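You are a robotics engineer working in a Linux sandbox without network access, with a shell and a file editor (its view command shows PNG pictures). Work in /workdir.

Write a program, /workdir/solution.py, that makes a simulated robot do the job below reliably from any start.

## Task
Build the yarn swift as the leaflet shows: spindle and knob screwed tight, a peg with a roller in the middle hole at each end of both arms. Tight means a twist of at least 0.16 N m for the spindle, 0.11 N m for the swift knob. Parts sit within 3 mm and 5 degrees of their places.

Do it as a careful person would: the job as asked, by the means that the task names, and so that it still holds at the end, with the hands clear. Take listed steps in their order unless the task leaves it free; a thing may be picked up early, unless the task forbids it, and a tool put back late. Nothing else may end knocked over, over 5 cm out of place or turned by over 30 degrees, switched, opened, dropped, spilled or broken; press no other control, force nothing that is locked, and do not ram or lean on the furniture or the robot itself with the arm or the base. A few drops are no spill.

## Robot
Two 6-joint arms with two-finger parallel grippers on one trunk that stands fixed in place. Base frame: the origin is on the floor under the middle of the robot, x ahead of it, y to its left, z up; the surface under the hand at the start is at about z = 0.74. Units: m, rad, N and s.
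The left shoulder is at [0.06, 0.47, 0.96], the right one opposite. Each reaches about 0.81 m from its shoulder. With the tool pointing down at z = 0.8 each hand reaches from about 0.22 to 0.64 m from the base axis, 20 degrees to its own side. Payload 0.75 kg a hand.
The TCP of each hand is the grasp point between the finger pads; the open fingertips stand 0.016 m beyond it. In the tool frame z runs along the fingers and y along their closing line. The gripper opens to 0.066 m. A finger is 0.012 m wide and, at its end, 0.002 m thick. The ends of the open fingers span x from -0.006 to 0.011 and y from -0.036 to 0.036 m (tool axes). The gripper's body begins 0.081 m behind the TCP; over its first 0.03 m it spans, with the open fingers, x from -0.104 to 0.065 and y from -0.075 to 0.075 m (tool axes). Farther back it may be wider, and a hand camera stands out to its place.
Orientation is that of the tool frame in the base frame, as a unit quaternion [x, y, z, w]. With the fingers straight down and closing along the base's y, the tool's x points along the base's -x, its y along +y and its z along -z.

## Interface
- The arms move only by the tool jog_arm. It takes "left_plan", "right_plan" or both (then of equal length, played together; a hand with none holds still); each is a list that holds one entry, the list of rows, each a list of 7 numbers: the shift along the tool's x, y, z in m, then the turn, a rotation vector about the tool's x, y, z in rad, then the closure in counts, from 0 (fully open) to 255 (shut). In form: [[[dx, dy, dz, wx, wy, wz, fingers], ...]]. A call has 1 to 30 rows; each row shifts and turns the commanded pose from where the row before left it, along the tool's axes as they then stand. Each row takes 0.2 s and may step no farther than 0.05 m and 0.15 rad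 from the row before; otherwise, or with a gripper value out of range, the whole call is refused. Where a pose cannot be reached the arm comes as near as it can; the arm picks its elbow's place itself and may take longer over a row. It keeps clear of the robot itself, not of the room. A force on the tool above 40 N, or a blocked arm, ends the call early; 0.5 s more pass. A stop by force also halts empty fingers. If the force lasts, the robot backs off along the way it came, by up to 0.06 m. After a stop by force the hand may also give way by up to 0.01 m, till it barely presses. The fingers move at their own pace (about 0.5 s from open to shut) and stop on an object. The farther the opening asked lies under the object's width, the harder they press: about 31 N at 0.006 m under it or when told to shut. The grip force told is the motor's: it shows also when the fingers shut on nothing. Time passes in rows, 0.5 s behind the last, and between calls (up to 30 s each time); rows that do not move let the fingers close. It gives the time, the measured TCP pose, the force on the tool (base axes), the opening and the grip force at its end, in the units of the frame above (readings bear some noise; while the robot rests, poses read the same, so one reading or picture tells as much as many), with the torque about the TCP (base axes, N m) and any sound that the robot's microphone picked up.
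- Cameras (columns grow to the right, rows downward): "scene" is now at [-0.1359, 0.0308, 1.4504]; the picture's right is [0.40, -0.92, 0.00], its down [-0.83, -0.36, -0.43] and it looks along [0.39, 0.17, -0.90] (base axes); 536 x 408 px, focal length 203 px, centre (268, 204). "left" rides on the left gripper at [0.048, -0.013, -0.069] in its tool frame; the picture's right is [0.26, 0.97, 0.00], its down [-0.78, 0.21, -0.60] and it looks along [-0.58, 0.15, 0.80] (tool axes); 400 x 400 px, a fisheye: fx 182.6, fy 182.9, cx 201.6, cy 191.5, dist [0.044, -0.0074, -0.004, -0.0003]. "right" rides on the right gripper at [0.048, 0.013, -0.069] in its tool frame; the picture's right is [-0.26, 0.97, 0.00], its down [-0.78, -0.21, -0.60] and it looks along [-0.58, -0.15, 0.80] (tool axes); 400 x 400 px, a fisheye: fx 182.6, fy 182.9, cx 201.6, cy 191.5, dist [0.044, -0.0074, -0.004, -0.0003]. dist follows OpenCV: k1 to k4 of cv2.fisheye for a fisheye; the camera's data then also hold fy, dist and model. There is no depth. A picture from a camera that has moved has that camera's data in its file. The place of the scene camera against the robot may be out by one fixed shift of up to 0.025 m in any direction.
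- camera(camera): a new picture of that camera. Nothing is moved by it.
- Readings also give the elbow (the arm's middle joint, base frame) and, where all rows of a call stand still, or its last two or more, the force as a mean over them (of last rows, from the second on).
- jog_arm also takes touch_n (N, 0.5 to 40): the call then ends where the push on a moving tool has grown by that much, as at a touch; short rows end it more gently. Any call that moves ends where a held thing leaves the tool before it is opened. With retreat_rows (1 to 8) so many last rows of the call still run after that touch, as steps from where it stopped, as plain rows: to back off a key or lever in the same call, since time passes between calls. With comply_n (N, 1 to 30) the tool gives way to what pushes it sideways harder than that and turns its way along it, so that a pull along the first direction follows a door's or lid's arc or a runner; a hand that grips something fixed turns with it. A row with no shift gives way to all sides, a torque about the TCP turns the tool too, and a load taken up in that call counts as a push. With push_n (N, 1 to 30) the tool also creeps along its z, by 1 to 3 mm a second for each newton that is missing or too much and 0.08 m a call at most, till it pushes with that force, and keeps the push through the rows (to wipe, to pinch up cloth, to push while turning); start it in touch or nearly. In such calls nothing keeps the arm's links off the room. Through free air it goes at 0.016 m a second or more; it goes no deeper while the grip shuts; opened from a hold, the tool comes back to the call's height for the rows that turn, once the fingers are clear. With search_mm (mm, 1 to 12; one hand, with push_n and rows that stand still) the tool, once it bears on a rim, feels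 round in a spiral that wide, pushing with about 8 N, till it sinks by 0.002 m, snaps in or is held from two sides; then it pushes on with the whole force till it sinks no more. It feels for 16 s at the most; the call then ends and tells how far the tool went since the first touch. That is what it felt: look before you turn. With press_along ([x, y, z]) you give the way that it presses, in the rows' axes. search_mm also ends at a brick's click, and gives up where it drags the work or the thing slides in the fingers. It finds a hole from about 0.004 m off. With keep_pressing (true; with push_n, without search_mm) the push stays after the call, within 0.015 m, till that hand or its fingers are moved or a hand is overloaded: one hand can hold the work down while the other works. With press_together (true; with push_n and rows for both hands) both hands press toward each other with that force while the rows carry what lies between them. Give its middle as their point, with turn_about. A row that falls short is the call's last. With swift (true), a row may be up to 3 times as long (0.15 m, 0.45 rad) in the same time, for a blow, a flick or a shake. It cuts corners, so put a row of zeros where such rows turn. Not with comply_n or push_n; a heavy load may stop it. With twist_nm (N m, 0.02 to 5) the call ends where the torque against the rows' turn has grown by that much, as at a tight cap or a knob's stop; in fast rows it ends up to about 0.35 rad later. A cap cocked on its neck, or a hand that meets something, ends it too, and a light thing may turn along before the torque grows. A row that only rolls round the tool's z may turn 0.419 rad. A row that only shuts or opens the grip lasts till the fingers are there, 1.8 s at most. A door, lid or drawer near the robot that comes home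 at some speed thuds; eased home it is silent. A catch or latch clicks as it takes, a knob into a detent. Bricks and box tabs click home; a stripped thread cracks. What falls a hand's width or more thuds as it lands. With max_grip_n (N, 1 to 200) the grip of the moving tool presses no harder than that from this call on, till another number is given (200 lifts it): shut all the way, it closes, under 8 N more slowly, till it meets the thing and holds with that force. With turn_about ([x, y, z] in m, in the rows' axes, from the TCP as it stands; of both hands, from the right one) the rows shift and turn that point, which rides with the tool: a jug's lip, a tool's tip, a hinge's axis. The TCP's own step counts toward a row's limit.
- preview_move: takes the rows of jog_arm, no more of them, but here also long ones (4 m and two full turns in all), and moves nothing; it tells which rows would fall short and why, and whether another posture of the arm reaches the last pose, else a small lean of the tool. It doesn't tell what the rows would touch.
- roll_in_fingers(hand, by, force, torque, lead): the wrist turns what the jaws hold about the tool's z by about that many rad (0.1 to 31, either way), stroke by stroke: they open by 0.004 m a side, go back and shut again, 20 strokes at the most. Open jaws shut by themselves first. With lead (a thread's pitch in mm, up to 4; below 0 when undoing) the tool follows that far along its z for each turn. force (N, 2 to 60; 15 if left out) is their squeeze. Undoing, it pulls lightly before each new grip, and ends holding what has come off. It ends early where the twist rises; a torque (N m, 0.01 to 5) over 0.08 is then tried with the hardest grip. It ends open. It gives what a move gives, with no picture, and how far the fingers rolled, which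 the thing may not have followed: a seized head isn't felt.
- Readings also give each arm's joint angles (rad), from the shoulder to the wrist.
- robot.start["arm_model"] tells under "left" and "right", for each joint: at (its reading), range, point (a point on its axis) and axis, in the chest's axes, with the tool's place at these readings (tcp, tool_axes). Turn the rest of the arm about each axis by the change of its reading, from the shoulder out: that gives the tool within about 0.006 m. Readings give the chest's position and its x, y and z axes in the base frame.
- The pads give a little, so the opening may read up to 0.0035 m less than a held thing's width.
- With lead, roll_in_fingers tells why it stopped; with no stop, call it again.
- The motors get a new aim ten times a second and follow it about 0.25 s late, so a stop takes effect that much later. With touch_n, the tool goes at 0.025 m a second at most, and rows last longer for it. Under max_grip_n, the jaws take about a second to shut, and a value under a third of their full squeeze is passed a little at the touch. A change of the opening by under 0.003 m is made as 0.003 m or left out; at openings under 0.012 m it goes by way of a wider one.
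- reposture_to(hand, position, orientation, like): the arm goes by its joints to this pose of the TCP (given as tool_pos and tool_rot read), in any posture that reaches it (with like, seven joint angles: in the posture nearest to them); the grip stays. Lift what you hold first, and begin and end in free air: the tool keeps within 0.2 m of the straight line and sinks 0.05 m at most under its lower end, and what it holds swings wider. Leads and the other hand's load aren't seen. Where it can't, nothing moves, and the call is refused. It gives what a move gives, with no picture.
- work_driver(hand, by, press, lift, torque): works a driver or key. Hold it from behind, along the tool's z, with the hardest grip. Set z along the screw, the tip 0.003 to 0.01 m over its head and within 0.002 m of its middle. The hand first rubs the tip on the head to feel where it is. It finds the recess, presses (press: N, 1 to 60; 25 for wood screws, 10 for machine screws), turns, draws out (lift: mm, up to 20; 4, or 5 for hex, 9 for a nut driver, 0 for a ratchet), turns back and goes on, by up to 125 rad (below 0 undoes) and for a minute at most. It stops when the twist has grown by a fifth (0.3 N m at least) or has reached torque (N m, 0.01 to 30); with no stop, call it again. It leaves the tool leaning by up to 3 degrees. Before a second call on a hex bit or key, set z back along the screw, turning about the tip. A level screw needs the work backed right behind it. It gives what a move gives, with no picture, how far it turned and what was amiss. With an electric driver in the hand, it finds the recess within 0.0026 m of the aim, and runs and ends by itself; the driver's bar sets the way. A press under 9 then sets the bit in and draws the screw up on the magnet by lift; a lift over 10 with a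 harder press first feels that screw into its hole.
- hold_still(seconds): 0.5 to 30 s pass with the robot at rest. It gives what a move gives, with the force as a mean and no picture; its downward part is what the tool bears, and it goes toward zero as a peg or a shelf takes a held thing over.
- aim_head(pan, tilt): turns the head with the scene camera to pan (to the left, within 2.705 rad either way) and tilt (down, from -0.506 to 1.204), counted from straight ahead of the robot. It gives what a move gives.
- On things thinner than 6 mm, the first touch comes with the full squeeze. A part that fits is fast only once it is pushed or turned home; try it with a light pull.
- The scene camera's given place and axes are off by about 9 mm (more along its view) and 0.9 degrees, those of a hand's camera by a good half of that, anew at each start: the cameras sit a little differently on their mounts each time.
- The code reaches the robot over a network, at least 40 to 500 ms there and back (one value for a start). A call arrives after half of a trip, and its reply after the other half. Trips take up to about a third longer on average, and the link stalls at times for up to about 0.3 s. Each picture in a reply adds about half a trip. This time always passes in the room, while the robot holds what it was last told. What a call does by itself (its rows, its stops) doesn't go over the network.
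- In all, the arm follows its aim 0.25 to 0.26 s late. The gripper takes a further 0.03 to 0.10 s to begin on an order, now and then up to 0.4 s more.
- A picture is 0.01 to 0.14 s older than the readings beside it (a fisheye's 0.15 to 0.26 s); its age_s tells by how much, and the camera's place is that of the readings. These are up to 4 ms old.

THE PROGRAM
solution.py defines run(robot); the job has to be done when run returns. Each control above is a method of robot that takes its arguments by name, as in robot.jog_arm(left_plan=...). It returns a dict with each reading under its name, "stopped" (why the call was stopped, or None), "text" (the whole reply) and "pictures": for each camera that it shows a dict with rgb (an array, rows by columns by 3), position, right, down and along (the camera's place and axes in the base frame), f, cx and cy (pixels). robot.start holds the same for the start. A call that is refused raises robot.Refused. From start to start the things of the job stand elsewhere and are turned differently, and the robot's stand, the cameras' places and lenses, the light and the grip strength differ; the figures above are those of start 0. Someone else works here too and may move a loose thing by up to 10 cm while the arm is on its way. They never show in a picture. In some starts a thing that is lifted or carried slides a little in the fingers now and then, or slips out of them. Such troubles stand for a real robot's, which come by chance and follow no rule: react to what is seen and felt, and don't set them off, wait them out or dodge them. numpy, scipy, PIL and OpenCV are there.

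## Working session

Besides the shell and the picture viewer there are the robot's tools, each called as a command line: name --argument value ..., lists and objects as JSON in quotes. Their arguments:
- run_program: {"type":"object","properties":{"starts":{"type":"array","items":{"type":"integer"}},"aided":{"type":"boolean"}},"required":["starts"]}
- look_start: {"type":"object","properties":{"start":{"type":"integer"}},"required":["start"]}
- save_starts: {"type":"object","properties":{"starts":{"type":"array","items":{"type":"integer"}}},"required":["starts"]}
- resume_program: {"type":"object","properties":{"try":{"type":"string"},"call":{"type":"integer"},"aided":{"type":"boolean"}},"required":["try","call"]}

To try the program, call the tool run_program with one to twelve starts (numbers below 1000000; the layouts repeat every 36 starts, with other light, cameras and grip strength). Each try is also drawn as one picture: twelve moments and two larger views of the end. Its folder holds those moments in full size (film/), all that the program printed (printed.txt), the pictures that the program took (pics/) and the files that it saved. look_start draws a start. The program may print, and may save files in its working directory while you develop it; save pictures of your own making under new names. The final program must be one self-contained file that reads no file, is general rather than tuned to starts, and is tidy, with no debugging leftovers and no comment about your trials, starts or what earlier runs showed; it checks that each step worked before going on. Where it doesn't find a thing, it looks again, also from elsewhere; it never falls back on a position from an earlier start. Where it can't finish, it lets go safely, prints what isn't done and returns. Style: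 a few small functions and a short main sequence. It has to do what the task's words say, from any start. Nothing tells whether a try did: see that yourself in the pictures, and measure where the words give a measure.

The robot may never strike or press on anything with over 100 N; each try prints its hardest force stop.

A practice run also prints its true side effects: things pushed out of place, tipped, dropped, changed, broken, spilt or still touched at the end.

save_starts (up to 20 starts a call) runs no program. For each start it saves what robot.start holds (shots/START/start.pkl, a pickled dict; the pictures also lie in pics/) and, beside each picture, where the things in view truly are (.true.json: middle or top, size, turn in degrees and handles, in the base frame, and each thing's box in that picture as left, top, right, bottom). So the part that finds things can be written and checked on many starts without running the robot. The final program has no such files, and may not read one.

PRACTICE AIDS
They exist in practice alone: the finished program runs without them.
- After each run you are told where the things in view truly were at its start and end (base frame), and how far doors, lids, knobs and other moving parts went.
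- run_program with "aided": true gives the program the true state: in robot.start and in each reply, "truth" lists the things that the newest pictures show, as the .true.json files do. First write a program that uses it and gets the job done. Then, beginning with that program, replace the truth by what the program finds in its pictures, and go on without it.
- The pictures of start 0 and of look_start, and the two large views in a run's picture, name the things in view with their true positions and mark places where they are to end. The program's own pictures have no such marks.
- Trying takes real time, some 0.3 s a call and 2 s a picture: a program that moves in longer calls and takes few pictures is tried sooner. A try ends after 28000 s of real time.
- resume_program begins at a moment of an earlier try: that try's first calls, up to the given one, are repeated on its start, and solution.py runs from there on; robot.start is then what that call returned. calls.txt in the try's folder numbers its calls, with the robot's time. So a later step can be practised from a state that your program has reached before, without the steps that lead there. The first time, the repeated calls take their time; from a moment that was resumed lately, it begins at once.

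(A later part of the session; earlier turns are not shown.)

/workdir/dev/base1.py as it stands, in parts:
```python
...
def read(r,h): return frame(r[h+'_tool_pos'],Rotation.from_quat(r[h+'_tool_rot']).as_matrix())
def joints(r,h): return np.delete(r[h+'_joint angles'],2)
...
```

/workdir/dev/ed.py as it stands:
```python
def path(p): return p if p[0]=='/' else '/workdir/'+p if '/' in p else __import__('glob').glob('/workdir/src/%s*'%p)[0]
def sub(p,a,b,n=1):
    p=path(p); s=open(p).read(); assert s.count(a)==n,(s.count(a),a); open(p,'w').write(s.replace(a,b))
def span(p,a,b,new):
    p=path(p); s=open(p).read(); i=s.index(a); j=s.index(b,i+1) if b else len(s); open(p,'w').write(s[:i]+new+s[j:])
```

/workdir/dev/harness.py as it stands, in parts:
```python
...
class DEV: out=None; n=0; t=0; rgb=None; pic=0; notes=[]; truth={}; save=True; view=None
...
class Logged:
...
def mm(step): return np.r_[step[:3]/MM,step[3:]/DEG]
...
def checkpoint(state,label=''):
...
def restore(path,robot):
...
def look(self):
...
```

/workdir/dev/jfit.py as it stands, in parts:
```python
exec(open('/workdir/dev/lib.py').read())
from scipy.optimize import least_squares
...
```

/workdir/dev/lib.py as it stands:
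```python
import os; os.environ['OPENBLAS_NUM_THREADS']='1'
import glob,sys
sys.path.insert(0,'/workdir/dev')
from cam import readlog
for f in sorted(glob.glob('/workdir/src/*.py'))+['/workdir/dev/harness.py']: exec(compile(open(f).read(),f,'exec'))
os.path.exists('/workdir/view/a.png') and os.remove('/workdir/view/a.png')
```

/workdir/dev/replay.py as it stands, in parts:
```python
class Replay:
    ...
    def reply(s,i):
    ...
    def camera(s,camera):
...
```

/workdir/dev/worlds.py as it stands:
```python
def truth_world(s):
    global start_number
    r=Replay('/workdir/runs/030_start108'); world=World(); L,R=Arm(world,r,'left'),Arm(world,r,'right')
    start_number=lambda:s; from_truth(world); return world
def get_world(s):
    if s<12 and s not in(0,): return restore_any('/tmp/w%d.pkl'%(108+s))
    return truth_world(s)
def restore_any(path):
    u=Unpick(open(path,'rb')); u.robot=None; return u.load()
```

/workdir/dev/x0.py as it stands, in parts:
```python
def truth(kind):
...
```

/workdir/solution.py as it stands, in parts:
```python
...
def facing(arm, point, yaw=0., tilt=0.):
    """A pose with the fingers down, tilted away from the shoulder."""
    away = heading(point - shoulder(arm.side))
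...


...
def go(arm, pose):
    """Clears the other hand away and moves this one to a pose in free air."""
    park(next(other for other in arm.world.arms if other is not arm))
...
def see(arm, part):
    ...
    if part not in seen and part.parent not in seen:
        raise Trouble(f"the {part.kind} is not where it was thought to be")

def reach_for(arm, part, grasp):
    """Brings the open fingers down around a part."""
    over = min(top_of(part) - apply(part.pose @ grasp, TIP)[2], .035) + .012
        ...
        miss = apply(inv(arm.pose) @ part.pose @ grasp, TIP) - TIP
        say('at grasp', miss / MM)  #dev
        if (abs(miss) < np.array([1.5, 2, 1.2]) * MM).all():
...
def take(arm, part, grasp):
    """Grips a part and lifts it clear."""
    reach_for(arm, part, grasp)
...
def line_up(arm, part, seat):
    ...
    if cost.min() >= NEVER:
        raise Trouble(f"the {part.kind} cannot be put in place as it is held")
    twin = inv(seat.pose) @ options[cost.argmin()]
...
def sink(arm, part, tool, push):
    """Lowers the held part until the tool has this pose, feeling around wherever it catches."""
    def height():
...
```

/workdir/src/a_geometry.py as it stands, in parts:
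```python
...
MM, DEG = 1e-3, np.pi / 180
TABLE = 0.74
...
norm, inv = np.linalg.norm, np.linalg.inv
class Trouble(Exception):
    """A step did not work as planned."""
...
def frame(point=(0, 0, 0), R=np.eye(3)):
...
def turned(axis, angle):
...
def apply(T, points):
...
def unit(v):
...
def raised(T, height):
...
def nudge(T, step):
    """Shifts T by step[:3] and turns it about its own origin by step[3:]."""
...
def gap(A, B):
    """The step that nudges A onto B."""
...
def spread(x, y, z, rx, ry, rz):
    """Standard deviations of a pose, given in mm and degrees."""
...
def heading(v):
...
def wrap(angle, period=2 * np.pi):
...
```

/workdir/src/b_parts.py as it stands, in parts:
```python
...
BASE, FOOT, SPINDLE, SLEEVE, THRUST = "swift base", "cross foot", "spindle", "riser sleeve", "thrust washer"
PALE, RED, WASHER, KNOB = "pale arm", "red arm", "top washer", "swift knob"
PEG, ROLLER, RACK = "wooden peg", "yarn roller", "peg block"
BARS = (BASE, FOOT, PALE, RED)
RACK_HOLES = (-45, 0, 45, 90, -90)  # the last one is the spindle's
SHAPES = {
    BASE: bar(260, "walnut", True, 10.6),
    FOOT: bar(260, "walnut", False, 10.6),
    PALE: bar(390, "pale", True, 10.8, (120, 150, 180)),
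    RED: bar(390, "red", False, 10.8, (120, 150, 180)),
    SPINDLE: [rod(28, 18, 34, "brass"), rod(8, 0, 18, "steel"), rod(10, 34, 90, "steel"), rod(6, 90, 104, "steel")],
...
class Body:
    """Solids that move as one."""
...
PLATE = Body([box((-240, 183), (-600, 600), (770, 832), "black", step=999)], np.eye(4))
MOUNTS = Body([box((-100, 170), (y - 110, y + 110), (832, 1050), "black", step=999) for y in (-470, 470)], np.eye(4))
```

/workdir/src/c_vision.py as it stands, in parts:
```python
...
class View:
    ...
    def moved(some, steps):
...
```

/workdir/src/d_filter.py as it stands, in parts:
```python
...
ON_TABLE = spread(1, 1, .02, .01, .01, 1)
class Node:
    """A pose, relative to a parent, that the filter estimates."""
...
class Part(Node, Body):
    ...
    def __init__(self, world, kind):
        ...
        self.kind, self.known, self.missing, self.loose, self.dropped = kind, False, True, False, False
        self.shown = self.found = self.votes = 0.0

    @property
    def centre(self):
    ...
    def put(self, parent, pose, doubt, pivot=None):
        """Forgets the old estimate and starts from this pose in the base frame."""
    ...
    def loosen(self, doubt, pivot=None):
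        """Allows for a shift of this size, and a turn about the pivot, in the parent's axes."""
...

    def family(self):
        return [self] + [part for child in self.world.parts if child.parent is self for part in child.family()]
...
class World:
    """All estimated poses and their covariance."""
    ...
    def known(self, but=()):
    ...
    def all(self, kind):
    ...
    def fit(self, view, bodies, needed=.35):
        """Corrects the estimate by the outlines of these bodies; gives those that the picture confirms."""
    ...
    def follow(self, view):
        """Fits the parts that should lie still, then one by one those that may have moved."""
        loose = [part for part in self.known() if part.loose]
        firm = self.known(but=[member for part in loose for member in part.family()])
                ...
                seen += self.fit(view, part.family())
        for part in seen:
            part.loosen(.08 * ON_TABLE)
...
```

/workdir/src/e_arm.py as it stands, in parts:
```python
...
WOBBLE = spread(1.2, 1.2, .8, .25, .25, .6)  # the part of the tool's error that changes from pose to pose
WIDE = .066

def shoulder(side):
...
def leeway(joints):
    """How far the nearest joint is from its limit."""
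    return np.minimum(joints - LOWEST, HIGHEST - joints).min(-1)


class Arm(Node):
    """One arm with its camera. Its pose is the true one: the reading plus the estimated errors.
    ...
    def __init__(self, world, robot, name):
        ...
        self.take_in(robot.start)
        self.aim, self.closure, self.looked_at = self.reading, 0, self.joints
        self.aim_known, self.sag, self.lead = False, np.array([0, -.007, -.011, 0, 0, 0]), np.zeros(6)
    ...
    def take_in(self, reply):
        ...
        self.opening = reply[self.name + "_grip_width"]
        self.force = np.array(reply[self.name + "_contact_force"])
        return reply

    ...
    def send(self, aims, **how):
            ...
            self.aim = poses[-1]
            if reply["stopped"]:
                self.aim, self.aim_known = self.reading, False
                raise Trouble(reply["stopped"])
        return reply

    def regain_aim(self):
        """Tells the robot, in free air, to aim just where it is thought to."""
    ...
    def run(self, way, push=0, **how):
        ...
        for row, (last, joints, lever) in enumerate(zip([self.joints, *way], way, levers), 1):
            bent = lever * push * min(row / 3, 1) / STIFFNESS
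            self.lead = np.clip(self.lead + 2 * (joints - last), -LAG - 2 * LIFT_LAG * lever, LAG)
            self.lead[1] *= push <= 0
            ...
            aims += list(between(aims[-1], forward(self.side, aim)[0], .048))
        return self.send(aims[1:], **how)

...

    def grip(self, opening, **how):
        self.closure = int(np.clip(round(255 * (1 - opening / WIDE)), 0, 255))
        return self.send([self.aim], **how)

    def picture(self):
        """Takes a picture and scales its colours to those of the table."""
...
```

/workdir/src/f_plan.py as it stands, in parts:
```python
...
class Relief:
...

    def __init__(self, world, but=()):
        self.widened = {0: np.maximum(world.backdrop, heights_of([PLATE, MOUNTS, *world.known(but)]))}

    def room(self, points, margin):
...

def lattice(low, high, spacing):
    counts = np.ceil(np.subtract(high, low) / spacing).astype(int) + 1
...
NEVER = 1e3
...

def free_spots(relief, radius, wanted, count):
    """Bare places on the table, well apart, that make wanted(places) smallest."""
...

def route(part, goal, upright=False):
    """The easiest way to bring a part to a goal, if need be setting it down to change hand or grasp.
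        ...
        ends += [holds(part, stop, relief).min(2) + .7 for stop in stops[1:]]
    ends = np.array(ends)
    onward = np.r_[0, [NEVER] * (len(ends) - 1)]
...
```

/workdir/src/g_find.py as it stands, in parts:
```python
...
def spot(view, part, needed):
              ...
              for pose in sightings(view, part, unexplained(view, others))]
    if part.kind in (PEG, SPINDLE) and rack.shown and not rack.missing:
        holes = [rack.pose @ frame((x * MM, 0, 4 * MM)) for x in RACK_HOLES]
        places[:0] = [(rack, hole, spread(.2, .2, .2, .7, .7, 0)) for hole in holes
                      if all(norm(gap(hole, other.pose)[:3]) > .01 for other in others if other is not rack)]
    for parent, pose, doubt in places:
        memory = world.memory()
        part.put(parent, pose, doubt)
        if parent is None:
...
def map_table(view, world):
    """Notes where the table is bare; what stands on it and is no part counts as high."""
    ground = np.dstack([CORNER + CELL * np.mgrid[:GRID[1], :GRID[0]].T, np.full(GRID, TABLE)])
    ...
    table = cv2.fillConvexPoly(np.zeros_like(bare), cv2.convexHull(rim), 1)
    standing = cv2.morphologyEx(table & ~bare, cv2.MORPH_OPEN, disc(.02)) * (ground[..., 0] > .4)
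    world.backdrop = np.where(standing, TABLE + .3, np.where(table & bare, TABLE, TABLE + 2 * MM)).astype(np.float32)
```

View /workdir/view/a.png

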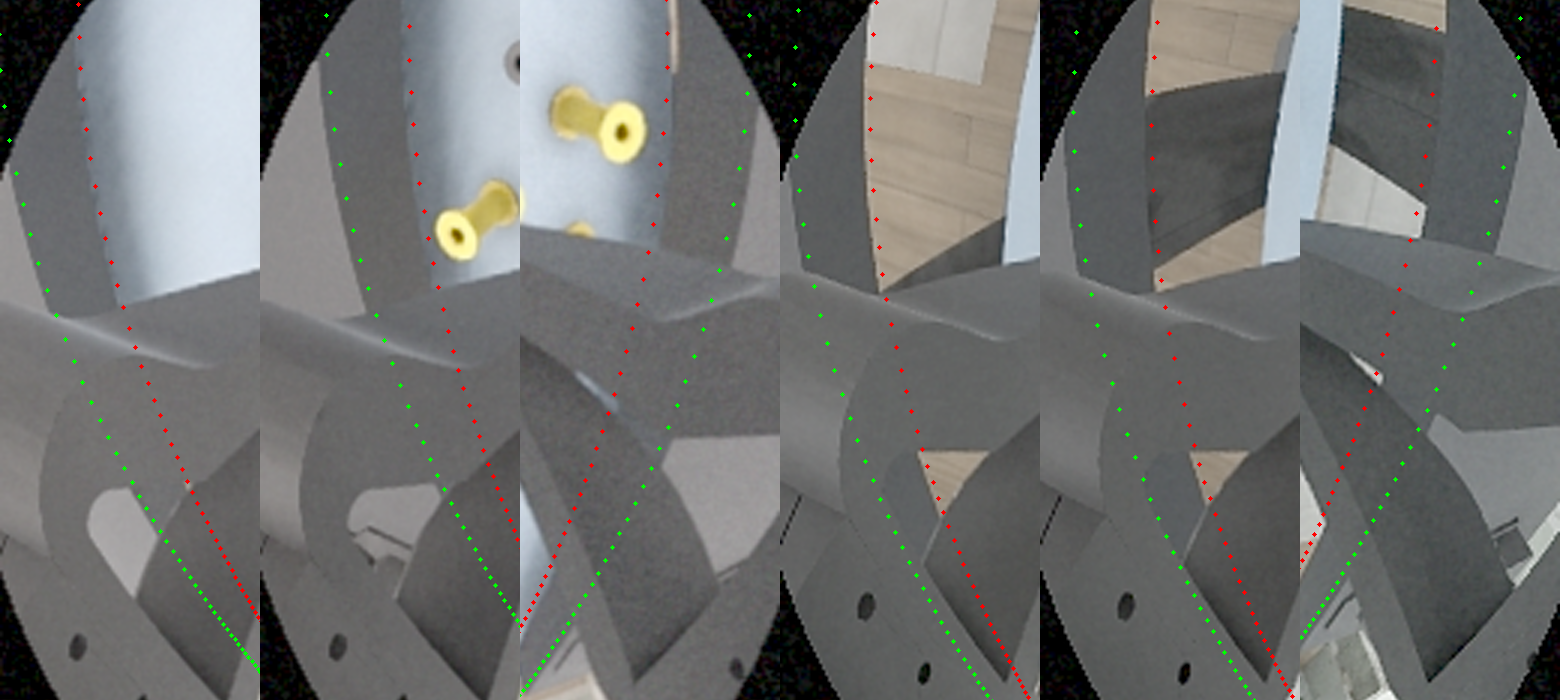

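```bash
cd /workdir; python3 - <<'E'
exec(open('/workdir/dev/ed.py').read())
# ---- filter
sub('d_','''        self.shown = self.found = self.votes = 0.0
''','''        self.seat, self.shown, self.found, self.votes = None, 0., 0., 0.
''')
sub('d_','''    def family(self):''','''    def lineage(self):
        """This part and those that carry it, down to the one on the table or in a hand."""
        return [self] + (self.parent.lineage() if isinstance(self.parent, Part) else [])

    def family(self):''')
span('d_','''        loose = [part for part in self.known() if part.loose]''','''        for part in seen:''','''        groups = {None: []}
        for part in sorted(self.known(), key=lambda part: len(part.lineage())):
            groups.setdefault(next((other for other in part.lineage() if other.loose), None), []).append(part)
        seen = [part for group in groups.values() if group for part in self.fit(view, group)]
''')
# ---- arm
sub('e_','''            if reply["stopped"]:
                self.aim, self.aim_known = self.reading, False
                raise Trouble(reply["stopped"])
''','''            if reply["stopped"]:
                self.aim, self.aim_known = self.reading, False
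                raise Trouble(reply["stopped"])
            if self.load and self.opening < EMPTY:
                raise Trouble(f"the {self.load.kind} has slipped out")
''')
sub('e_','WIDE = .066','WIDE, EMPTY = .066, .004')
sub('e_','''        self.closure = int(np.clip(round(255 * (1 - opening / WIDE)), 0, 255))
        return self.send([self.aim], **how)
''','''        before, self.closure = self.closure, int(np.clip(round(255 * (1 - opening / WIDE)), 0, 255))
        if self.closure != before:
            self.send([self.aim])
''')
sub('e_','def grip(self, opening, **how)','def grip(self, opening)')
sub('e_','''        self.force = np.array(reply[self.name + "_contact_force"])
''','''        self.force, self.twist = np.array(reply[self.name + "_contact_force"]), reply[self.name + "_ft_torque"][2]
''')
# ---- plan
sub('f_','''    def __init__(self, world, but=()):
        self.widened = {0: np.maximum(world.backdrop, heights_of([PLATE, MOUNTS, *world.known(but)]))}
''','''    def __init__(self, world, but=(), more=()):
        self.widened = {0: np.maximum(world.backdrop, heights_of([PLATE, MOUNTS, *world.known(but), *more]))}
''')
sub('f_','''def lattice(low''','''    def bare_under(self, body, poses, margin):
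        """Whether the table is free under a body in each of these poses."""
        points = apply(poses, lattice(body.low, body.high, .02))
        return self.room(points * (1, 1, 0) + (TABLE + MM) * Z, margin) > 0


def lattice(low''')
sub('f_','''.min(-1)


    def bare_under''','''.min(-1)

    def bare_under''')
span('f_','def free_spots(','def route(','''def free_places(part, relief, middle, count, yaw=0., lying=False):
    """Poses of a part on bare table, well apart, near this middle and if possible with room around."""
    spots = lattice((.24, -.45), (.58, .85), .012)
    poses = frame(np.c_[spots, np.zeros(len(spots))]) @ resting(part, np.zeros(2), yaw, lying)
    cost, found = norm((spots - middle[:2]) * [.6, 1], axis=1), []
    for margin, price in ((.01, NEVER), (.02, .06), (.035, .04)):
        cost[cost < NEVER] += price * ~relief.bare_under(part, poses[cost < NEVER], margin)
    while len(found) < count and cost.min() < NEVER:
        found.append(poses[cost.argmin()])
        cost[norm(spots - spots[cost.argmin()], axis=1) < .06] = NEVER
    return found


def stopovers(part, relief):
    """Poses on the table in which a part could be set down and taken anew."""
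    stands = part.kind not in (SPINDLE, PEG)
    lies = part.kind not in BARS and (part.pose[2, 2] < .7 or not stands)
    stops = free_places(part, relief, np.array([.32, 0]), 5 * stands)
    for middle in np.array([(.33, 0), (.36, .45), (.36, -.3)]):
        for yaw in np.arange(8 if lies or part.kind in BARS else 0) * np.pi / 4:
            stops += free_places(part, relief, middle, 2, yaw, lies)
        stops += free_places(part, relief, middle, int(stands and lies))
    return stops


''')
span('f_','def route(','    ends = np.array(ends)','''def route(part, goal):
    """The easiest way to bring a part to a goal, if need be setting it down to change hand or grasp.

    Gives the strain and the first leg: the arm, the tool's pose on the part and where to set it down (None: the goal).
    """
    relief = Relief(part.world, but=[part])
    first, last = holds(part, part.pose, relief), holds(part, goal, relief).min(2)
    stops = [None] + (stopovers(part, relief) if (first.min(2) + last).min() > 2 else [])
    ends = [last] + [holds(part, stop, relief).min(2) + .7 for stop in stops[1:]]
''')
# ---- find
span('g_','''    if part.kind in (PEG, SPINDLE) and rack''','''    for parent, pose, doubt in places''','''    if part.kind in (PEG, SPINDLE) and rack.shown and not rack.missing:
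        holes = [rack.pose @ frame((x * MM, 0, 4 * MM)) for x in RACK_HOLES]
        places[:0] = [(rack, hole, spread(.2, .2, .2, .7, .7, 0)) for hole in holes
                      if all(norm(gap(hole, other.pose)[:3]) > .01 for other in others if other is not rack)]
    if part.dropped and part.seat.parent:
        places.append((part.seat.parent, part.seat.pose, spread(.5, .5, 5, 3, 3, 3)))
''')
span('g_','    standing = cv2',None,'''    standing = cv2.morphologyEx(table & ~bare, cv2.MORPH_OPEN, disc(.02)) * (ground[..., 0] > .4)
    inward = cv2.distanceTransform(standing, cv2.DIST_L2, 5) * CELL
    leaflet = cv2.distanceTransform((inward < .07).astype(np.uint8), cv2.DIST_L2, 5) * CELL < .11
    heights = np.where(leaflet, (.02 + 2 * inward).clip(0, .3), .2) * standing
    world.backdrop = (TABLE + heights + 2 * MM * (1 - (table & bare))).astype(np.float32)


''')
sub('g_','what stands on it and is no part counts as high.','what else stands on it counts as high, and the wide leaflet as leaning back.')
E
cat > src/h_skills.py <<'E'
# ---------------------------------------------------------------- looking around

# Places of the hand (x, y and yaw in degrees) from which the cameras see all of the table.
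POSTS = [(.34, .82, 0), (.48, .8, 90), (.5, .58, 90), (.58, .6, 0), (.33, .47, 0), (.48, .4, -90), (.55, .2, 0),
         (.43, .17, -90), (.32, .12, 0), (.32, -.05, 0), (.32, -.28, 0), (.45, -.33, 90), (.55, -.14, 0), (.42, -.12, 90)]


def facing(arm, point, yaw=0., tilt=0.):
    """A pose with the fingers down, tilted away from the shoulder."""
    away = heading(point - shoulder(arm.side))
    return frame(point) @ turned(Z, away) @ turned(Y, -tilt * DEG) @ turned(Z, yaw * DEG - away) @ DOWN


def park(arm):
    rest = facing(arm, np.array([.38, .12 + .48 * arm.side, .97]))
    if norm(gap(arm.pose, rest)[:3]) > .05:
        travel(arm, rest)


def go(arm, pose):
    """Clears the other hand away and moves this one to a pose in free air."""
    park(next(other for other in arm.world.arms if other is not arm))
    travel(arm, pose)
    arm.regain_aim()


def look_from(world, x, y, yaw, needed=.7):
    """Seeks the missing parts from high over a place, or from as near to it as a hand comes."""
    arm = world.arms[int(y < 0)]
    away = np.array([max(x, .3), y, .96]) - shoulder(arm.side)
    go(arm, facing(arm, shoulder(arm.side) + unit(away) * min(norm(away), .58), yaw, 15 * (norm(away) > .54)))
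    arm.grip(WIDE)
    arm.look()
    spot_missing(arm.view, world, needed)
    tell_feet_apart(arm.view, world)
    return arm.view


def find_missing(world):
    """Looks for missing parts where they last were, then all over the table, each round from other places."""
    for needed, shift in ((.7, (-.02, .03, 25)), (.62, (.03, -.04, -25)), (.55, (-.05, 0, 50))):
        last_seen = [(*part.centre[:2], yaw) for yaw in (0, 80) for part in world.known() if part.missing]
        for post in last_seen[:4] + POSTS[::-1]:
            missing = [part.kind for part in world.parts if part.missing]
            if not missing:
                return
            say('MISSING', missing)  #dev
            look_from(world, *np.add(post, shift), needed)
    raise Trouble(f"the {missing[0]} is not to be found")


# ---------------------------------------------------------------- handling a part

IN_FINGERS = spread(.5, .1, .5, .15, 1, .2)  # how far a held part may shift between two looks
IN_SEAT = spread(.5, .5, 1.5, 1, 1, 1)
PLAY = {BASE: 1.5 * ON_TABLE, RACK: 2 * ON_TABLE, FOOT: spread(.1, .1, 0, 0, 0, .7),
        PALE: spread(.1, .1, .1, 1, 1, 3), RED: spread(.1, .1, 0, .2, .2, .7)}


class Seat:
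    """Where a part belongs on another one, or on the table; entry is the height in mm at which they first meet."""

    def __init__(self, parent, local, entry=0.):
        self.parent, self.local, self.entry = parent, local, entry * MM

    pose = Node.pose

    def miss(self, part):
        """The step from the nearest of the part's right poses to its actual one."""
        return min((gap(twin, part.pose) for twin in twins(part, self.pose)), key=norm)

    def has(self, part):
        miss = self.miss(part)
        near = norm(miss[:3]) < (2.8 if self.parent else 15) * MM and norm(miss[3:5]) < 4.5 * DEG
        if part.kind == PEG:
            near = norm(miss[:2]) < 4 * MM and miss[2] < 4 * MM and norm(miss[3:5]) < 15 * DEG
        return near and part.parent is self.parent and not part.missing


def top_of(part):
    return max(apply(part.pose, solid.corners)[:, 2].max() for solid in part.solids)


def unsettle(part):
    """Allows for the shifts that a touch brings about in all that is joined to this part."""
    for member in part.lineage()[-1].family():
        if member.kind in PLAY:
            member.loosen(PLAY[member.kind])


def see(arm, part, scale=1.):
    """Makes sure by a look that a part is where it is thought to be, allowing for more and more of a shift."""
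    for scale in (scale, 4, 10):
        if part.parent is arm:
            part.loosen(scale * IN_FINGERS, TIP)
        else:
            part.loosen(scale * (IN_SEAT if part.parent or part.pose[2, 2] < .7 else ON_TABLE))
        if part in arm.look():
            return
        say('NOT SEEN', part.kind, part.shown, part.found)  #dev
        if isinstance(part.parent, Part):
            unsettle(part)
    root = part.lineage()[-1]
    for member in root.family() if root.kind == RACK else [part]:
        member.missing = part.parent is not arm
    raise Trouble(f"the {part.kind} is not where it was thought to be")


def reach_for(arm, part, grasp):
    """Brings the open fingers down around a part."""
    over = min(top_of(part) - apply(part.pose @ grasp, TIP)[2], .035) + .012
    go(arm, raised(part.pose @ grasp, over + .04))
    arm.grip(HOLDS[part.kind][3] + 16 * MM)
    see(arm, part, 0)
    for trust in (1, .5):
        arm.approach(raised(part.pose @ grasp, over), trust)
    see(arm, part, .3)
    for _ in range(4):
        arm.line(part.pose @ grasp, .005)
        miss = apply(inv(arm.pose) @ part.pose @ grasp, TIP) - TIP
        say('at grasp', miss / MM)  #dev
        if (abs(miss) < np.array([1.5, 2, 1.2]) * MM).all():
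            break


def take(arm, part, grasp):
    """Grips a part and lifts it clear."""
    reach_for(arm, part, grasp)
    arm.grip(0)
    say('GRIP', part.kind, arm.opening / MM)  #dev
    unsettle(part)
    if abs(arm.opening + 1.5 * MM - HOLDS[part.kind][3]) > 4 * MM:
        raise Trouble(f"the fingers have missed the {part.kind}")
    off_centre = apply(inv(arm.pose) @ part.pose, HOLDS[part.kind][1] * Z)[1]
    part.put(arm, frame(-off_centre * arm.pose[:3, 1]) @ part.pose, spread(1.2, .4, 1.2, .4, 1.5, .6), TIP)
    arm.line(raised(arm.pose, .035), .005)
    see(arm, part, 0)


def line_up(arm, part, seat):
    """Holds the part just over its seat; gives the tool's pose with the part in place."""
    options = twins(part, seat.pose)
    cost = strain(arm, options @ inv(part.local), arm.opening + 12 * MM, Relief(arm.world, but=[part]))
    if cost.min() >= NEVER:
        raise Trouble(f"the {part.kind} cannot be put in place as it is held")
    twin = inv(seat.pose) @ options[cost.argmin()]

    def tool():
        return seat.pose @ twin @ inv(part.local)

    go(arm, raised(tool(), seat.entry + .035))
    for attempt in range(7):
        see(arm, part, 3 if attempt == 0 else 1)
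        miss = gap(seat.pose, part.pose @ inv(twin))
        say('LINE UP', mm(miss))  #dev
        if attempt > 1 and norm(miss[:2]) < (.5 + .12 * attempt) * MM or attempt and not seat.parent:
            break
        arm.approach(raised(tool(), seat.entry + (.012 if attempt == 0 else .004)), 1 / min(attempt + 1, 3))
    return tool()


def sink(arm, tool, push):
    """Lowers the held part until the tool has this pose, feeling around wherever it catches."""
    def height():
        return apply(arm.pose, TIP)[2] - apply(tool, TIP)[2]

    caught = 0
    while height() > 1.2 * MM:
        before = height()
        if caught > 3:
            raise Trouble(f"the {arm.load.kind} does not go in")
        if caught:
            turns = np.arange(1, 25) * np.pi / 4
            radius = np.sin(turns / 6) * (1 + caught) * MM
            stir = np.c_[np.cos(turns), np.sin(turns), np.zeros((24, 3)), 8 * np.sin(turns * .6)] * radius[:, None]
            arm.run(arm.joints_for(nudge(raised(tool, before), stir)), push)
        else:
            arm.line(raised(tool, max(before - 9 * MM, -MM)), .003)
        say('sink', caught, height() / MM, mm(gap(tool, arm.pose)), arm.force)  #dev
        caught = caught + 1 if before - height() < 3 * MM else 0
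        if caught and height() < 2.5 * MM:
            break
    arm.run(arm.joints_for(np.array([tool] * 3)), push)


def let_go(arm, part, parent):
    """Opens the fingers, draws the hand up and sees where the part has come to rest."""
    arm.line(arm.pose)
    pose = part.pose @ raised(DOWN, part.high[2]) if part.pose[2, 2] < -.7 else part.pose
    if parent or pose[2, 2] < .7:
        part.put(parent, pose, IN_SEAT * (1, 1, 1, 4, 4, 1) if part.kind == PEG else IN_SEAT)
    else:
        part.put(None, resting(part, part.centre, heading(pose[:3, 0])), ON_TABLE)
    unsettle(part)
    arm.grip(arm.opening + 14 * MM)
    arm.line(raised(arm.pose, .05), .01)
    see(arm, part, .5)


def put_down(arm, part, seat):
    sink(arm, line_up(arm, part, seat), 4 if seat.parent else 2)
    let_go(arm, part, seat.parent)
    say('PLACED', part.kind, mm(seat.miss(part)))  #dev


def set_aside(arm):
    """Puts what a hand holds on the table, wherever that is easiest."""
    part, relief = arm.load, Relief(arm.world, but=[arm.load])
    put_down(arm, part, Seat(None, min(stopovers(part, relief), key=lambda stop: strain(
        arm, twins(part, stop) @ inv(part.local), arm.opening + 12 * MM, relief).min())))


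def back_off(world):
    """After a mishap, lifts the hands clear and gives up for lost what they no longer hold."""
    for arm in world.arms:
        if arm.load:
            arm.take_in(arm.robot.hold_still(seconds=1))
        if (part := arm.load) and arm.opening < EMPTY:
            part.put(None, resting(part, part.centre, heading(part.pose[:3, 0])), ON_TABLE)
            part.missing = part.dropped = True
        if not arm.load and arm.closure == 255:
            arm.grip(arm.opening + 12 * MM)
        if arm.pose[2, 3] < .94:
            arm.line(raised(arm.pose, .04), .01)
            arm.regain_aim()
    unsettle(world.all(BASE)[0])


def persist(world, attempt, times=8):
    """Repeats an attempt until it tells that its work is done, backing off after each mishap."""
    trouble = None
    for _ in range(times):
        try:
            if trouble:
                back_off(world)
            trouble = None
            if attempt():
                return
        except Trouble as mishap:
            trouble = mishap
            say('TROUBLE', trouble)  #dev
    raise trouble or Trouble("it did not come out right")


def bring(part, seat):
    """Gets a part to its seat, from wherever it is."""
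    world, part.seat, goals = part.world, seat, []

    def attempt():
        if part.parent not in world.arms:
            find_missing(world)
            if seat.has(part):
                return True
            cost, arm, grasp, stop = route(part, seat.pose)
            if cost >= NEVER:
                raise Trouble(f"no hand can get the {part.kind} to its place")
            goals[:] = [seat if stop is None else Seat(None, stop)] * 3
            take(arm, part, grasp)
        if goals:
            put_down(part.parent, part, goals.pop())
        else:
            set_aside(part.parent)
        return seat.has(part)

    persist(world, attempt, 12)
    checkpoint(world, 'done ' + part.kind)  #dev


E
cat > src/i_work.py <<'E'
# ---------------------------------------------------------------- screwing, pressing and turning

SWING = 2.6  # rad that the wrist turns to either side


def stroke(arm, part, level, push, idle, goal, step):
    """Grips a screw part anew and turns it clockwise until the twist beyond the idle one reaches the goal.

    Gives the highest such twist that was felt steadily, and adds the readings of free running to idle.
    """
    def tools(angles):
        point = np.r_[part.pose[:2, 3], part.parent.pose[2, 3] + level]
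        return frame(point) @ turned(Z, heading(point - shoulder(arm.side)) + angles) @ DOWN @ frame(-TIP)

    if norm(apply(arm.pose, TIP) - apply(tools(0), TIP)) > .01:
        go(arm, raised(tools(SWING), .1))
        arm.grip(HOLDS[part.kind][3] + 16 * MM)
        see(arm, part, 0)
    else:
        arm.run(arm.joints_for(raised(tools(np.arange(SWING, arm.joints[5] - .14, -.14)[::-1]), .003)))
    arm.approach(raised(tools(SWING), .02), .5)
    see(arm, part, .3)
    arm.approach(tools(SWING), .5)
    arm.grip(0)
    best, heavy = 0., 0.
    for angle in np.arange(SWING, step - SWING, -step):
        arm.run(arm.joints_for(tools(angle - step * np.array([1, 2, 3]) / 3)), push)
        twist = arm.twist - np.median(idle)
        if twist > .08:
            twist = arm.steady_twist() - np.median(idle)
        if twist > .06:
            best, heavy = max(best, twist), heavy + step
            say('twist', angle, twist, arm.force, (apply(arm.pose, TIP)[2] - TABLE) / MM)  #dev
        elif not heavy:
            idle.append(arm.twist)
        if best > goal or heavy > 1.2:
            break
    say('STROKE', part.kind, part.local[2, 3] / MM, 'turned', SWING - angle, 'idle', np.median(idle), 'best', best, arm.force, (apply(arm.pose, TIP)[2] - TABLE) / MM, arm.opening / MM)  #dev
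    arm.line(arm.pose)
    arm.grip(HOLDS[part.kind][3] + 16 * MM)
    unsettle(part)
    return best


def screw_tight(arm, part, home, level, push, needed):
    """Screws a part down to its home height until two strokes have felt more than the needed twist."""
    idle, twists = [.04], []

    def attempt():
        goal = needed + max(.065 - .01 * len(twists), .01)
        before = part.local[2, 3]
        twist = stroke(arm, part, level * MM, push, idle, goal, .1 if twists else .25 if before < (home + 2) * MM else .42)
        if twist > .08:
            twists.append(twist)
        else:
            part.local = raised(part.local, -min(.8 * MM, max(part.local[2, 3] - home * MM, 0)))
        return sum(twist > goal for twist in twists) > 1 and part.local[2, 3] < (home + 2) * MM

    persist(arm.world, attempt, 20)
    arm.line(raised(arm.pose, top_of(part) + .02 - apply(arm.pose, TIP)[2]), .01)
    see(arm, part, .3)
    checkpoint(arm.world, 'tight ' + part.kind)  #dev


def measure(arm, part):
    """Looks at a part from both sides, which tells its height."""
    above = raised(arm.pose, .01)
    for side in (1, -1):
        arm.line(above @ frame((.01, side * .05, 0)))
        see(arm, part, 0)


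def press(peg, seat):
    """Pushes a peg into its hole with the shut fingertips, going along as the swift's arm dips."""
    world, hole = peg.world, apply(seat.pose, peg.high * Z)
    outward, proud = unit((hole - seat.parent.pose[:3, 3]) * (1, 1, 0)), seat.miss(peg)[2]
    ways = [(arm, facing(arm, hole, heading(hole - shoulder(arm.side)) / DEG, tilt) @ frame(-TIP - X * min(tilt / 2, 4) * MM))
            for arm in world.arms for tilt in (0, 8, 16, 24, 32, 40)]
    relief = Relief(world, but=[peg])
    arm, tool = min(ways, key=lambda way: strain(way[0], raised(way[1], [.05]), 0, relief) + norm(way[0].pose[:3, 3] - hole))

    def over_top(height):
        return frame(apply(peg.pose, peg.high * Z) - hole + height * Z) @ tool

    go(arm, over_top(.04))
    arm.grip(0)
    for trust in (1, .5):
        arm.approach(over_top(.025), trust)
    see(arm, peg, .3)
    arm.approach(over_top(.004), .5)
    start = over_top(0)[2, 3]
    arm.line(over_top(-.003), .002)
    for push in (3, 5, 7, 9, 11, 13, 15, 18, 21, 24, 27, 27):
        sunk = start - arm.pose[2, 3]
        dip = max(0, sunk - proud * np.clip((push - 8) / 10, 0, 1))
        arm.run(arm.joints_for(np.array([frame(.6 * dip * outward + (arm.pose[2, 3] - tool[2, 3]) * Z) @ tool] * 3)), push)
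        say('press', push, (arm.pose[:3, 3] - tool[:3, 3]) @ np.c_[outward, np.cross(Z, outward), Z] / MM, arm.force, near_truth(hole))  #dev
        if sunk > .045:
            break
    arm.line(frame((arm.pose[2, 3] - tool[2, 3]) * Z * (arm.pose[2, 3] > tool[2, 3])) @ tool, .003)
    arm.line(raised(tool, .045), .006)
    peg.put(seat.parent, raised(seat.pose, 2 * MM), spread(.2, .2, 3, 2, 2, 0))
    unsettle(peg)
    see(arm, peg, 0)
    measure(arm, peg)
    say('PRESSED', mm(seat.miss(peg)), near_truth(hole))  #dev
    return seat.miss(peg)[2] < 2 * MM


def turn_arms(arm, pale, yaw):
    """Turns the swift's arms, one of them between the open fingers, to this heading on the base."""
    def attempt():
        angle = wrap(yaw - heading(pale.local[:3, 0]))
        if abs(angle) < 3 * DEG:
            return True
        hub = frame(pale.pose[:3, 3]) @ turned(Z, heading(pale.pose[:3, 0]))
        cages = turned(Z, np.arange(4) * np.pi / 2)[:, None] @ frame((.075, 0, .011)) @ turned(Z, [0, np.pi]) @ DOWN @ frame(-TIP)
        arcs = hub @ turned(Z, angle * np.sin(np.linspace(0, np.pi / 2, int(abs(angle) / .06) + 4))) @ np.vstack(cages)[:, None]
        relief = Relief(arm.world)
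        arc = arcs[np.argmin(strain(arm, arcs[:, 0], .045, relief) + strain(arm, raised(arcs, .1), .045, relief).max(1))]
        grasp = inv(pale.pose) @ arc[0]
        go(arm, raised(arc[0], .05))
        arm.grip(.05)
        see(arm, pale, 0)
        arm.approach(raised(pale.pose @ grasp, .02), 1)
        arm.line(pale.pose @ grasp, .005)
        arm.grip(.031)
        pale.local = pale.local @ turned(Z, angle)
        arm.run(arm.joints_for(arc))
        arm.grip(.05)
        arm.line(raised(arm.pose, .05), .01)
        unsettle(pale)
        see(arm, pale, 0)
        say('TURNED', heading(pale.local[:3, 0]) / DEG)  #dev

    persist(arm.world, attempt)


# ---------------------------------------------------------------- the place for the swift

def at(z, yaw=0, x=0):
    return frame((x * MM, 0, z * MM)) @ turned(Z, yaw * DEG)


def choose_site(base, foot):
    """A pose for the base where the arms can turn, both hands reach one end, and little has to be moved."""
    world = base.world
    small = [part for part in world.parts if part.kind not in (*BARS, RACK) and part.parent is None]
    spots = lattice((.39, .04, TABLE), (.5, .34, TABLE), .01)
    sites = frame(spots)[:, None] @ turned(Z, np.arange(-200, -20, 7.5) * DEG)
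    fixed, everything = Relief(world, but=[base, foot, *small, *world.all(SPINDLE)]), Relief(world, but=[base, *small])
    sweep = np.vstack(apply(turned(Z, np.arange(120) * 3 * DEG), lattice((.06, 0, .06), (.196, 0, .06), .02)))
    cost = 2. * ~everything.bare_under(base, sites, .02)
    for margin, price in ((.008, NEVER), (.016, 1), (.03, .3)):
        cost += price * ((fixed.room(spots[:, None] + sweep, margin) < 0)[:, None] | ~fixed.bare_under(base, sites, margin)
                         | ~fixed.bare_under(foot, sites @ at(0, 90), margin))
    offsets = abs(apply(inv(sites), np.array([part.centre for part in small]))[..., :2])
    cost += .4 * ((offsets.max(-1) < .19) & (offsets.min(-1) < .055)).sum(-1)
    for point, side, reach in ((.15 * X, -1, .55), (0 * X, 1, .5)):
        cost += 12 * (norm((apply(sites, point[None]) - shoulder(side))[..., 0, :2], axis=-1) - reach).clip(0)
    say('SITE', cost.min(), mm(gap(np.eye(4), np.vstack(sites)[cost.argmin()])))  #dev
    if cost.min() >= NEVER:
        raise Trouble("there is no room for the swift")
    return np.vstack(sites)[cost.argmin()]


def clear_site(site, base, foot):
    """Moves aside the parts that lie where the stand will be, or that no hand would reach under the swift."""
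    world = base.world
    stand = [Body(SHAPES[BASE], site), Body(SHAPES[FOOT], site @ at(0, 90))]
    arms = [Body(SHAPES[PALE], site @ at(64, yaw)) for yaw in (0, 90)] + [Body(SHAPES[KNOB], site @ at(94))]
    pegs = [Body(SHAPES[ROLLER], site @ at(103, yaw) @ at(0, 0, 150)) for yaw in (0, 90, 180, 270)]
    built_before = {FOOT: stand[:1], SPINDLE: stand, SLEEVE: stand, THRUST: stand, WASHER: arms, KNOB: arms, ROLLER: arms + pegs}
    for part in [part for part in world.parts[::-1] if part.kind in built_before and part.parent is None]:
        now, then = Relief(world, but=[part]), Relief(world, but=[part], more=built_before[part.kind])
        covered = cv2.dilate(heights_of(stand[:1 if part is foot else 2]), disc(.012)) > TABLE + MM
        if heights_of([part])[covered].max() > TABLE + MM or holds(part, part.pose, then).min() > holds(part, part.pose, now).min() + 1.2:
            lying = part.pose[2, 2] < .7
            places = [place for yaw in np.arange(8 if lying or part is foot else 1) * np.pi / 4
                      for place in free_places(part, then, part.centre, 3 if lying or part is foot else 10, yaw, lying)]
            first = holds(part, part.pose, now).min(2)
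            costs = [(first + holds(part, place, then).min(2)).min() + 3 * norm(gap(part.pose, place)[:2]) for place in places]
            say('ASIDE', part.kind, len(places), min(costs, default=NEVER))  #dev
            if not places:
                raise Trouble(f"there is no room to put the {part.kind} aside")
            bring(part, Seat(None, places[np.argmin(costs)]))


E
cat > src/j_main.py <<'E'
# ---------------------------------------------------------------- the job

def survey(world):
    """find the parts"""
    for arm in world.arms:
        arm.regain_aim()
        arm.find_camera()
    views = [look_from(world, *post) for post in POSTS]
    find_missing(world)


def lay_cross(world):
    """lay the cross foot on the base"""
    base, foot = world.all(BASE) + world.all(FOOT)
    site = choose_site(base, foot)
    clear_site(site, base, foot)
    bring(base, Seat(None, site))
    if base.pose[:3, 0] @ site[:3, 0] < 0:
        base.local = base.local @ at(0, 180)
    bring(foot, Seat(base, at(0, 90), 20))


def fit_spindle(world):
    """screw in the spindle"""
    base, spindle = world.all(BASE) + world.all(SPINDLE)
    bring(spindle, Seat(base, at(7), 13))
    screw_tight(world.arms[0], spindle, home=2, level=25, push=6, needed=.16)


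def stack_arms(world):
    """put on the sleeve, the washers and the arms"""
    base, sleeve, thrust, pale, red, washer = (world.all(kind)[0] for kind in (BASE, SLEEVE, THRUST, PALE, RED, WASHER))
    for part, height in ((sleeve, 36), (thrust, 56), (pale, 64)):
        bring(part, Seat(base, at(height), 106 - height))
    if pale.local[0, 0] < 0:
        pale.local = pale.local @ at(0, 180)
    bring(red, Seat(pale, at(0, 90), 42))
    bring(washer, Seat(base, at(84), 22))


def fit_knob(world):
    """screw on the knob"""
    base, knob = world.all(BASE) + world.all(KNOB)
    bring(knob, Seat(base, at(101), 5))
    screw_tight(world.arms[0], knob, home=94, level=99, push=3, needed=.11)


def fit_pegs(world):
    """press in the pegs"""
    pale, red = world.all(PALE) + world.all(RED)
    for quarter, peg in enumerate(sorted(world.all(PEG), key=lambda peg: norm(peg.centre - pale.centre))):
        turn_arms(world.arms[0], pale, quarter * np.pi / 2)
        holes = [Seat(arm, at(4, 0, x)) for arm in (pale, red) for x in (-150, 150)]
        hole = max(holes, key=lambda hole: (inv(pale.parent.pose) @ hole.pose)[0, 3])
        persist(world, lambda: bring(peg, Seat(hole.parent, hole.local @ at(10), 6)) or press(peg, hole), 5)


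def fit_rollers(world):
    """put the rollers on the pegs"""
    pale, rollers = world.all(PALE)[0], world.all(ROLLER)
    for quarter in (3, 2, 1, 0):
        turn_arms(world.arms[0], pale, quarter * np.pi / 2)
        peg = max(world.all(PEG), key=lambda peg: (inv(pale.parent.pose) @ peg.pose)[0, 3])
        seat = Seat(peg, at(20 - peg.local[2, 3] / MM), 69)
        roller = min(rollers, key=lambda roller: holds(roller, roller.pose, Relief(world, but=[roller])).min())
        bring(roller, seat)
        rollers.remove(roller)
    turn_arms(world.arms[0], pale, 0)


def stand_clear(world):
    """Sets down whatever is still held and takes both hands away."""
    def attempt():
        for arm in world.arms:
            if arm.load:
                set_aside(arm)
            park(arm)
        return True

    persist(world, attempt, 3)


STEPS = [survey, lay_cross, fit_spindle, stack_arms, fit_knob, fit_pegs, fit_rollers]


E
python3 - <<'E'
exec(open('/workdir/dev/ed.py').read())
sub('j_','''    views = [look_from(world, *post) for post in POSTS]
''','''    for post in POSTS:
        map_table(look_from(world, *post), world)
''')
sub('e_','''    def picture(self):''','''    def steady_twist(self):
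        return np.mean([self.twist] + [self.robot.hold_still(seconds=.5)[self.name + "_ft_torque"][2] for _ in range(3)])

    def picture(self):''')
sub('e_','''            bent = lever * push * min(row / 3, 1) / STIFFNESS
''','''            bent = lever * np.interp(row, (0, 3 if push else 1), (self.push, push)) / STIFFNESS
''')
sub('e_','''        return self.send(aims[1:], **how)''','''        self.push = push
        return self.send(aims[1:], **how)''')
sub('e_','self.aim, self.closure, self.looked_at = self.reading, 0, self.joints','self.aim, self.closure, self.push, self.looked_at = self.reading, 0, 0, self.joints')
open('/workdir/dev/harness.py','a').write('''
def all_truth(): return DEV.truth if isinstance(DEV.truth,list) else sum(DEV.truth.values(),[])
def near_truth(p): return [(t['name'][:3],t['centre'],t['tilt']) if t['name']==PEG else t['tilt'] for t in all_truth() if t['name'] in(BASE,PALE) or t['name']==PEG and norm(t['centre'][:2]-p[:2])<.05]
def resume(robot,path):
    world=restore('/workdir/runs/'+path,robot)
    for A in world.arms: A.take_in(robot.start)
    return world
def run(robot):
    robot=Logged(robot); t0=time.time()
    if RESUME: world=resume(robot,RESUME)
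    else: world=World(); Arm(world,robot,'left'); Arm(world,robot,'right')
    try:
        for step in STEPS[FIRST:LAST]:
            say('STEP',step.__name__,'real %.0f'%(time.time()-t0)); step(world); robot.camera(camera='scene'); checkpoint(world,'after '+step.__name__)
        stand_clear(world); robot.camera(camera='scene'); say('FINISHED','real %.0f'%(time.time()-t0))
    except Exception as e:
        say('FAILED',traceback.format_exc()[-900:] if not isinstance(e,Trouble) else e); print('FAILED',e)
RESUME,FIRST,LAST=None,0,None
''')
E
cat > /tmp/u.py <<'E'
exec(open('/workdir/dev/lib.py').read()); exec(open('/workdir/dev/replay.py').read()); exec(open('/workdir/dev/worlds.py').read())
DEV.save=False; os.chdir('/tmp')
short=lambda k: k.split()[0][:3] if k in(PALE,RED,THRUST) else k.split()[-1][:3]
def say(*a):
    if a[0]=='SITE': O.append('site %.1f %s'%(a[1],a[2][[0,1,5]].round()))
    if a[0]=='ASIDE': O.append('ASIDE')
def bring(part,seat):
    legs=[]
    for _ in range(5):
        c,arm,g,stop=route(part,seat.pose); legs.append('%s%.1f'%(arm.name[0],c))
        if c>=NEVER: legs[-1]='NEVER'; stop=None
        part.put(None if stop is not None else seat.parent, stop if stop is not None else seat.pose, ON_TABLE)
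        if stop is None: break
    if len(legs)>1 or c>1.5 or O[-1]=='ASIDE': O.append(short(part.kind)+':'+'>'.join(legs))
def screw_tight(arm,part,home,**k): part.local=at(home)
def press(peg,seat): peg.local=seat.local; return True
def turn_arms(arm,pale,yaw): pale.local=at(64,yaw/DEG)
for s in map(int,sys.argv[1:]):
    world=get_world(s); O=[]; t=time.process_time()
    for p in world.parts:
        if not p.known: p.put(None,resting(p,np.array([.23,-.1 if p.kind!=KNOB else -.3]),0,p.kind==SPINDLE),ON_TABLE)
        if p.kind==PEG or p.kind==SPINDLE and p.pose[2,2]>.7: p.put(world.all(RACK)[0],p.pose,ON_TABLE)
    try:
        for step in STEPS[1:]: step(world)
    except Trouble as e: O.append(str(e))
    print(s,'%.0fs'%(time.process_time()-t),*O)
E
(python3 /tmp/u.py $(seq 0 17) >/tmp/o1 2>&1 & python3 /tmp/u.py $(seq 18 35) >/tmp/o2 2>&1; wait); cat /tmp/o1 /tmp/o2 | cut -c1-200
```

```text
0 6s site 0.4 [ 420.  166. -110.] spi:l4.8>l3.2 kno:r4.2>l0.3 peg:r1.8
1 7s site 0.6 [ 400.  166. -110.] spi:l5.5>l3.2 sle:r1.5>l0.0 thr:l1.5 was:r2.1>l0.0 kno:r2.4>l1.0
2 6s site 0.8 [ 400.  185. -118.] spi:l6.0>l3.2 thr:r1.5>l0.0 was:NEVER kno:r2.4>l0.7
3 7s site 2.0 [ 390.  214. -118.] spi:l5.8>l3.8 sle:r1.4>l0.0 thr:r1.5>l0.0 was:r2.0>l0.5
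4 7s site 2.0 [ 400.  263. -125.] ASIDE rol:l0.0 ASIDE thr:l0.0 spi:l6.1>l3.2 was:r1.7>l0.2 kno:r1.7>l0.1
5 8s site 0.5 [ 400.  156. -110.] ASIDE rol:l0.0 spi:l7.5>l3.2 thr:r1.6>l0.1 was:r2.6>l0.6 kno:r2.1>l0.3 peg:l2.2 peg:r1.6
6 5s site 1.2 [ 400.  185. -125.] ASIDE thr:l0.0 spi:NEVER was:r2.6>l1.1 kno:r3.0>l0.7
7 5s site 0.5 [ 400.  156. -125.] ASIDE rol:l1.3 spi:l3.3 was:l1.7 kno:r2.4>l1.0
8 6s site 3.4 [ 400.  292. -132.] ASIDE rol:l0.0 spi:l5.2>l3.4 thr:r1.5>l0.1 was:l2.2 peg:l1.6
9 7s site 0.5 [ 400.  156. -103.] ASIDE rol:r0.0 spi:l4.1 sle:r1.4>l0.0 thr:r1.4>l0.0 pal:NEVER was:r4.4>l0.4 kno:r1.4>l0.0
10 7s site 1.2 [ 400.  185. -155.] spi:r11.7>l5.0>l3.4 thr:r1.7>l0.2 was:r1.6>l0.2 kno:r1.7>l0.1
11 6s site 0.0 [ 420.  127. -110.] ASIDE was:l0.4 foo:l2.0 spi:l6.0 sle:l1.5 thr:r1.8>l0.1 kno:r2.9
12 6s site 1.3 [ 430.  243. -110.] spi:l5.6>l3.2 kno:r3.0>l0.5
13 5s site 0.3 [ 400.  117. -103.] ASIDE rol:r0.4 spi:NEVER sle:l1.9 was:r1.4>l0.0 kno:r1.8
14 6s site 0.2 [ 420.  146. -118.] ASIDE rol:l0.2 spi:l6.1>l3.2 was:NEVER kno:r2.6
15 6s site 0.0 [ 420.  117. -103.] spi:r5.7>r4.2 thr:r2.0 was:r3.3>l0.0 kno:r2.1
16 9s site 0.7 [ 420.  195. -125.] ASIDE rol:l0.1 ASIDE spi:l4.2 spi:l6.9>l3.2 sle:r1.5>l0.0 was:r1.7>l0.3 kno:r3.0>l0.3
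17 6s site 0.1 [ 430.  127. -110.] spi:l5.3>l3.2 thr:r1.6>l0.1 kno:r2.3
18 6s site 0.7 [ 400.  117. -103.] ASIDE rol:r0.0 ASIDE thr:l0.0 spi:r3.3 was:r1.4>l0.0 kno:r1.8
19 7s site 0.0 [ 420.  127. -132.] ASIDE rol:r0.0 spi:r5.8>r3.9 sle:l2.4 was:r2.6>l1.0 kno:r2.3
20 5s site 0.0 [ 420.  127. -132.] spi:NEVER was:r2.6>l1.0 kno:r2.6
21 5s site 1.3 [ 420.  214. -118.] ASIDE sle:l0.0 thr:r1.5>l0.0 kno:r3.3>l0.4 peg:l1.5 peg:r2.3
22 5s site 2.1 [400. 272. -80.] ASIDE rol:l0.1 kno:r2.4>l0.0 peg:l2.2 rol:r1.5>l0.0
23 5s site 0.3 [ 420.  146. -103.] ASIDE was:l0.3 spi:r5.4 thr:r1.7>l0.0 kno:r3.2>l0.0
24 5s site 0.4 [400. 137. -95.] bas:l1.5 spi:NEVER was:r1.7>l0.0 kno:r2.6
25 7s site 0.7 [ 400.  175. -103.] ASIDE spi:l0.2 spi:l4.7>l3.2 was:r1.6>l0.2 kno:r3.6>l0.4
26 5s site 0.8 [ 420.  127. -125.] ASIDE thr:l0.0 ASIDE sle:l0.0 spi:l2.9 was:r3.0>l0.2 kno:r2.3
27 5s site 0.0 [ 420.  127. -125.] spi:r3.4 sle:r1.5>l0.0 was:r2.7>l0.6 kno:r2.3
28 7s site 1.4 [420. 195. -88.] ASIDE rol:l0.0 spi:l4.9>l3.2 sle:r1.7>l0.1 was:r2.2>l0.4 kno:r3.2>l0.8
29 10s site 1.3 [ 400.  195. -110.] ASIDE rol:l0.0 spi:l4.9>l3.2 was:r2.6>l0.8 kno:r3.2>l0.8 peg:l3.9 peg:r3.4 peg:r2.1
30 5s site 1.9 [ 420.  301. -132.] spi:NEVER sle:l1.9 was:r1.5>l0.0 kno:r2.6>l0.0
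31 6s site 2.3 [430. 330. -95.] spi:l5.6>l3.6 kno:r2.6>l0.0 rol:r1.4>l0.0
32 6s site 1.2 [ 420.  234. -103.] ASIDE spi:l0.2 spi:l4.7>l3.2 sle:r1.5>l0.1 kno:r2.6>l0.0 peg:l1.5
33 9s site 1.3 [ 400.  156. -132.] ASIDE rol:l0.0 ASIDE thr:l0.0 spi:l5.6>l3.2 was:r2.2>l0.7 kno:r2.6 peg:l2.1 peg:r2.0
34 4s site 0.0 [ 420.  117. -110.] spi:NEVER thr:l1.7 was:r1.4>l0.0 kno:r2.7
35 6s site 1.3 [ 420.  214. -118.] ASIDE sle:l0.0 spi:l1.8 thr:r1.5>l0.0 red:l1.6 kno:r2.6>l0.0 peg:l1.5 peg:l4.1 peg:l2.4
```

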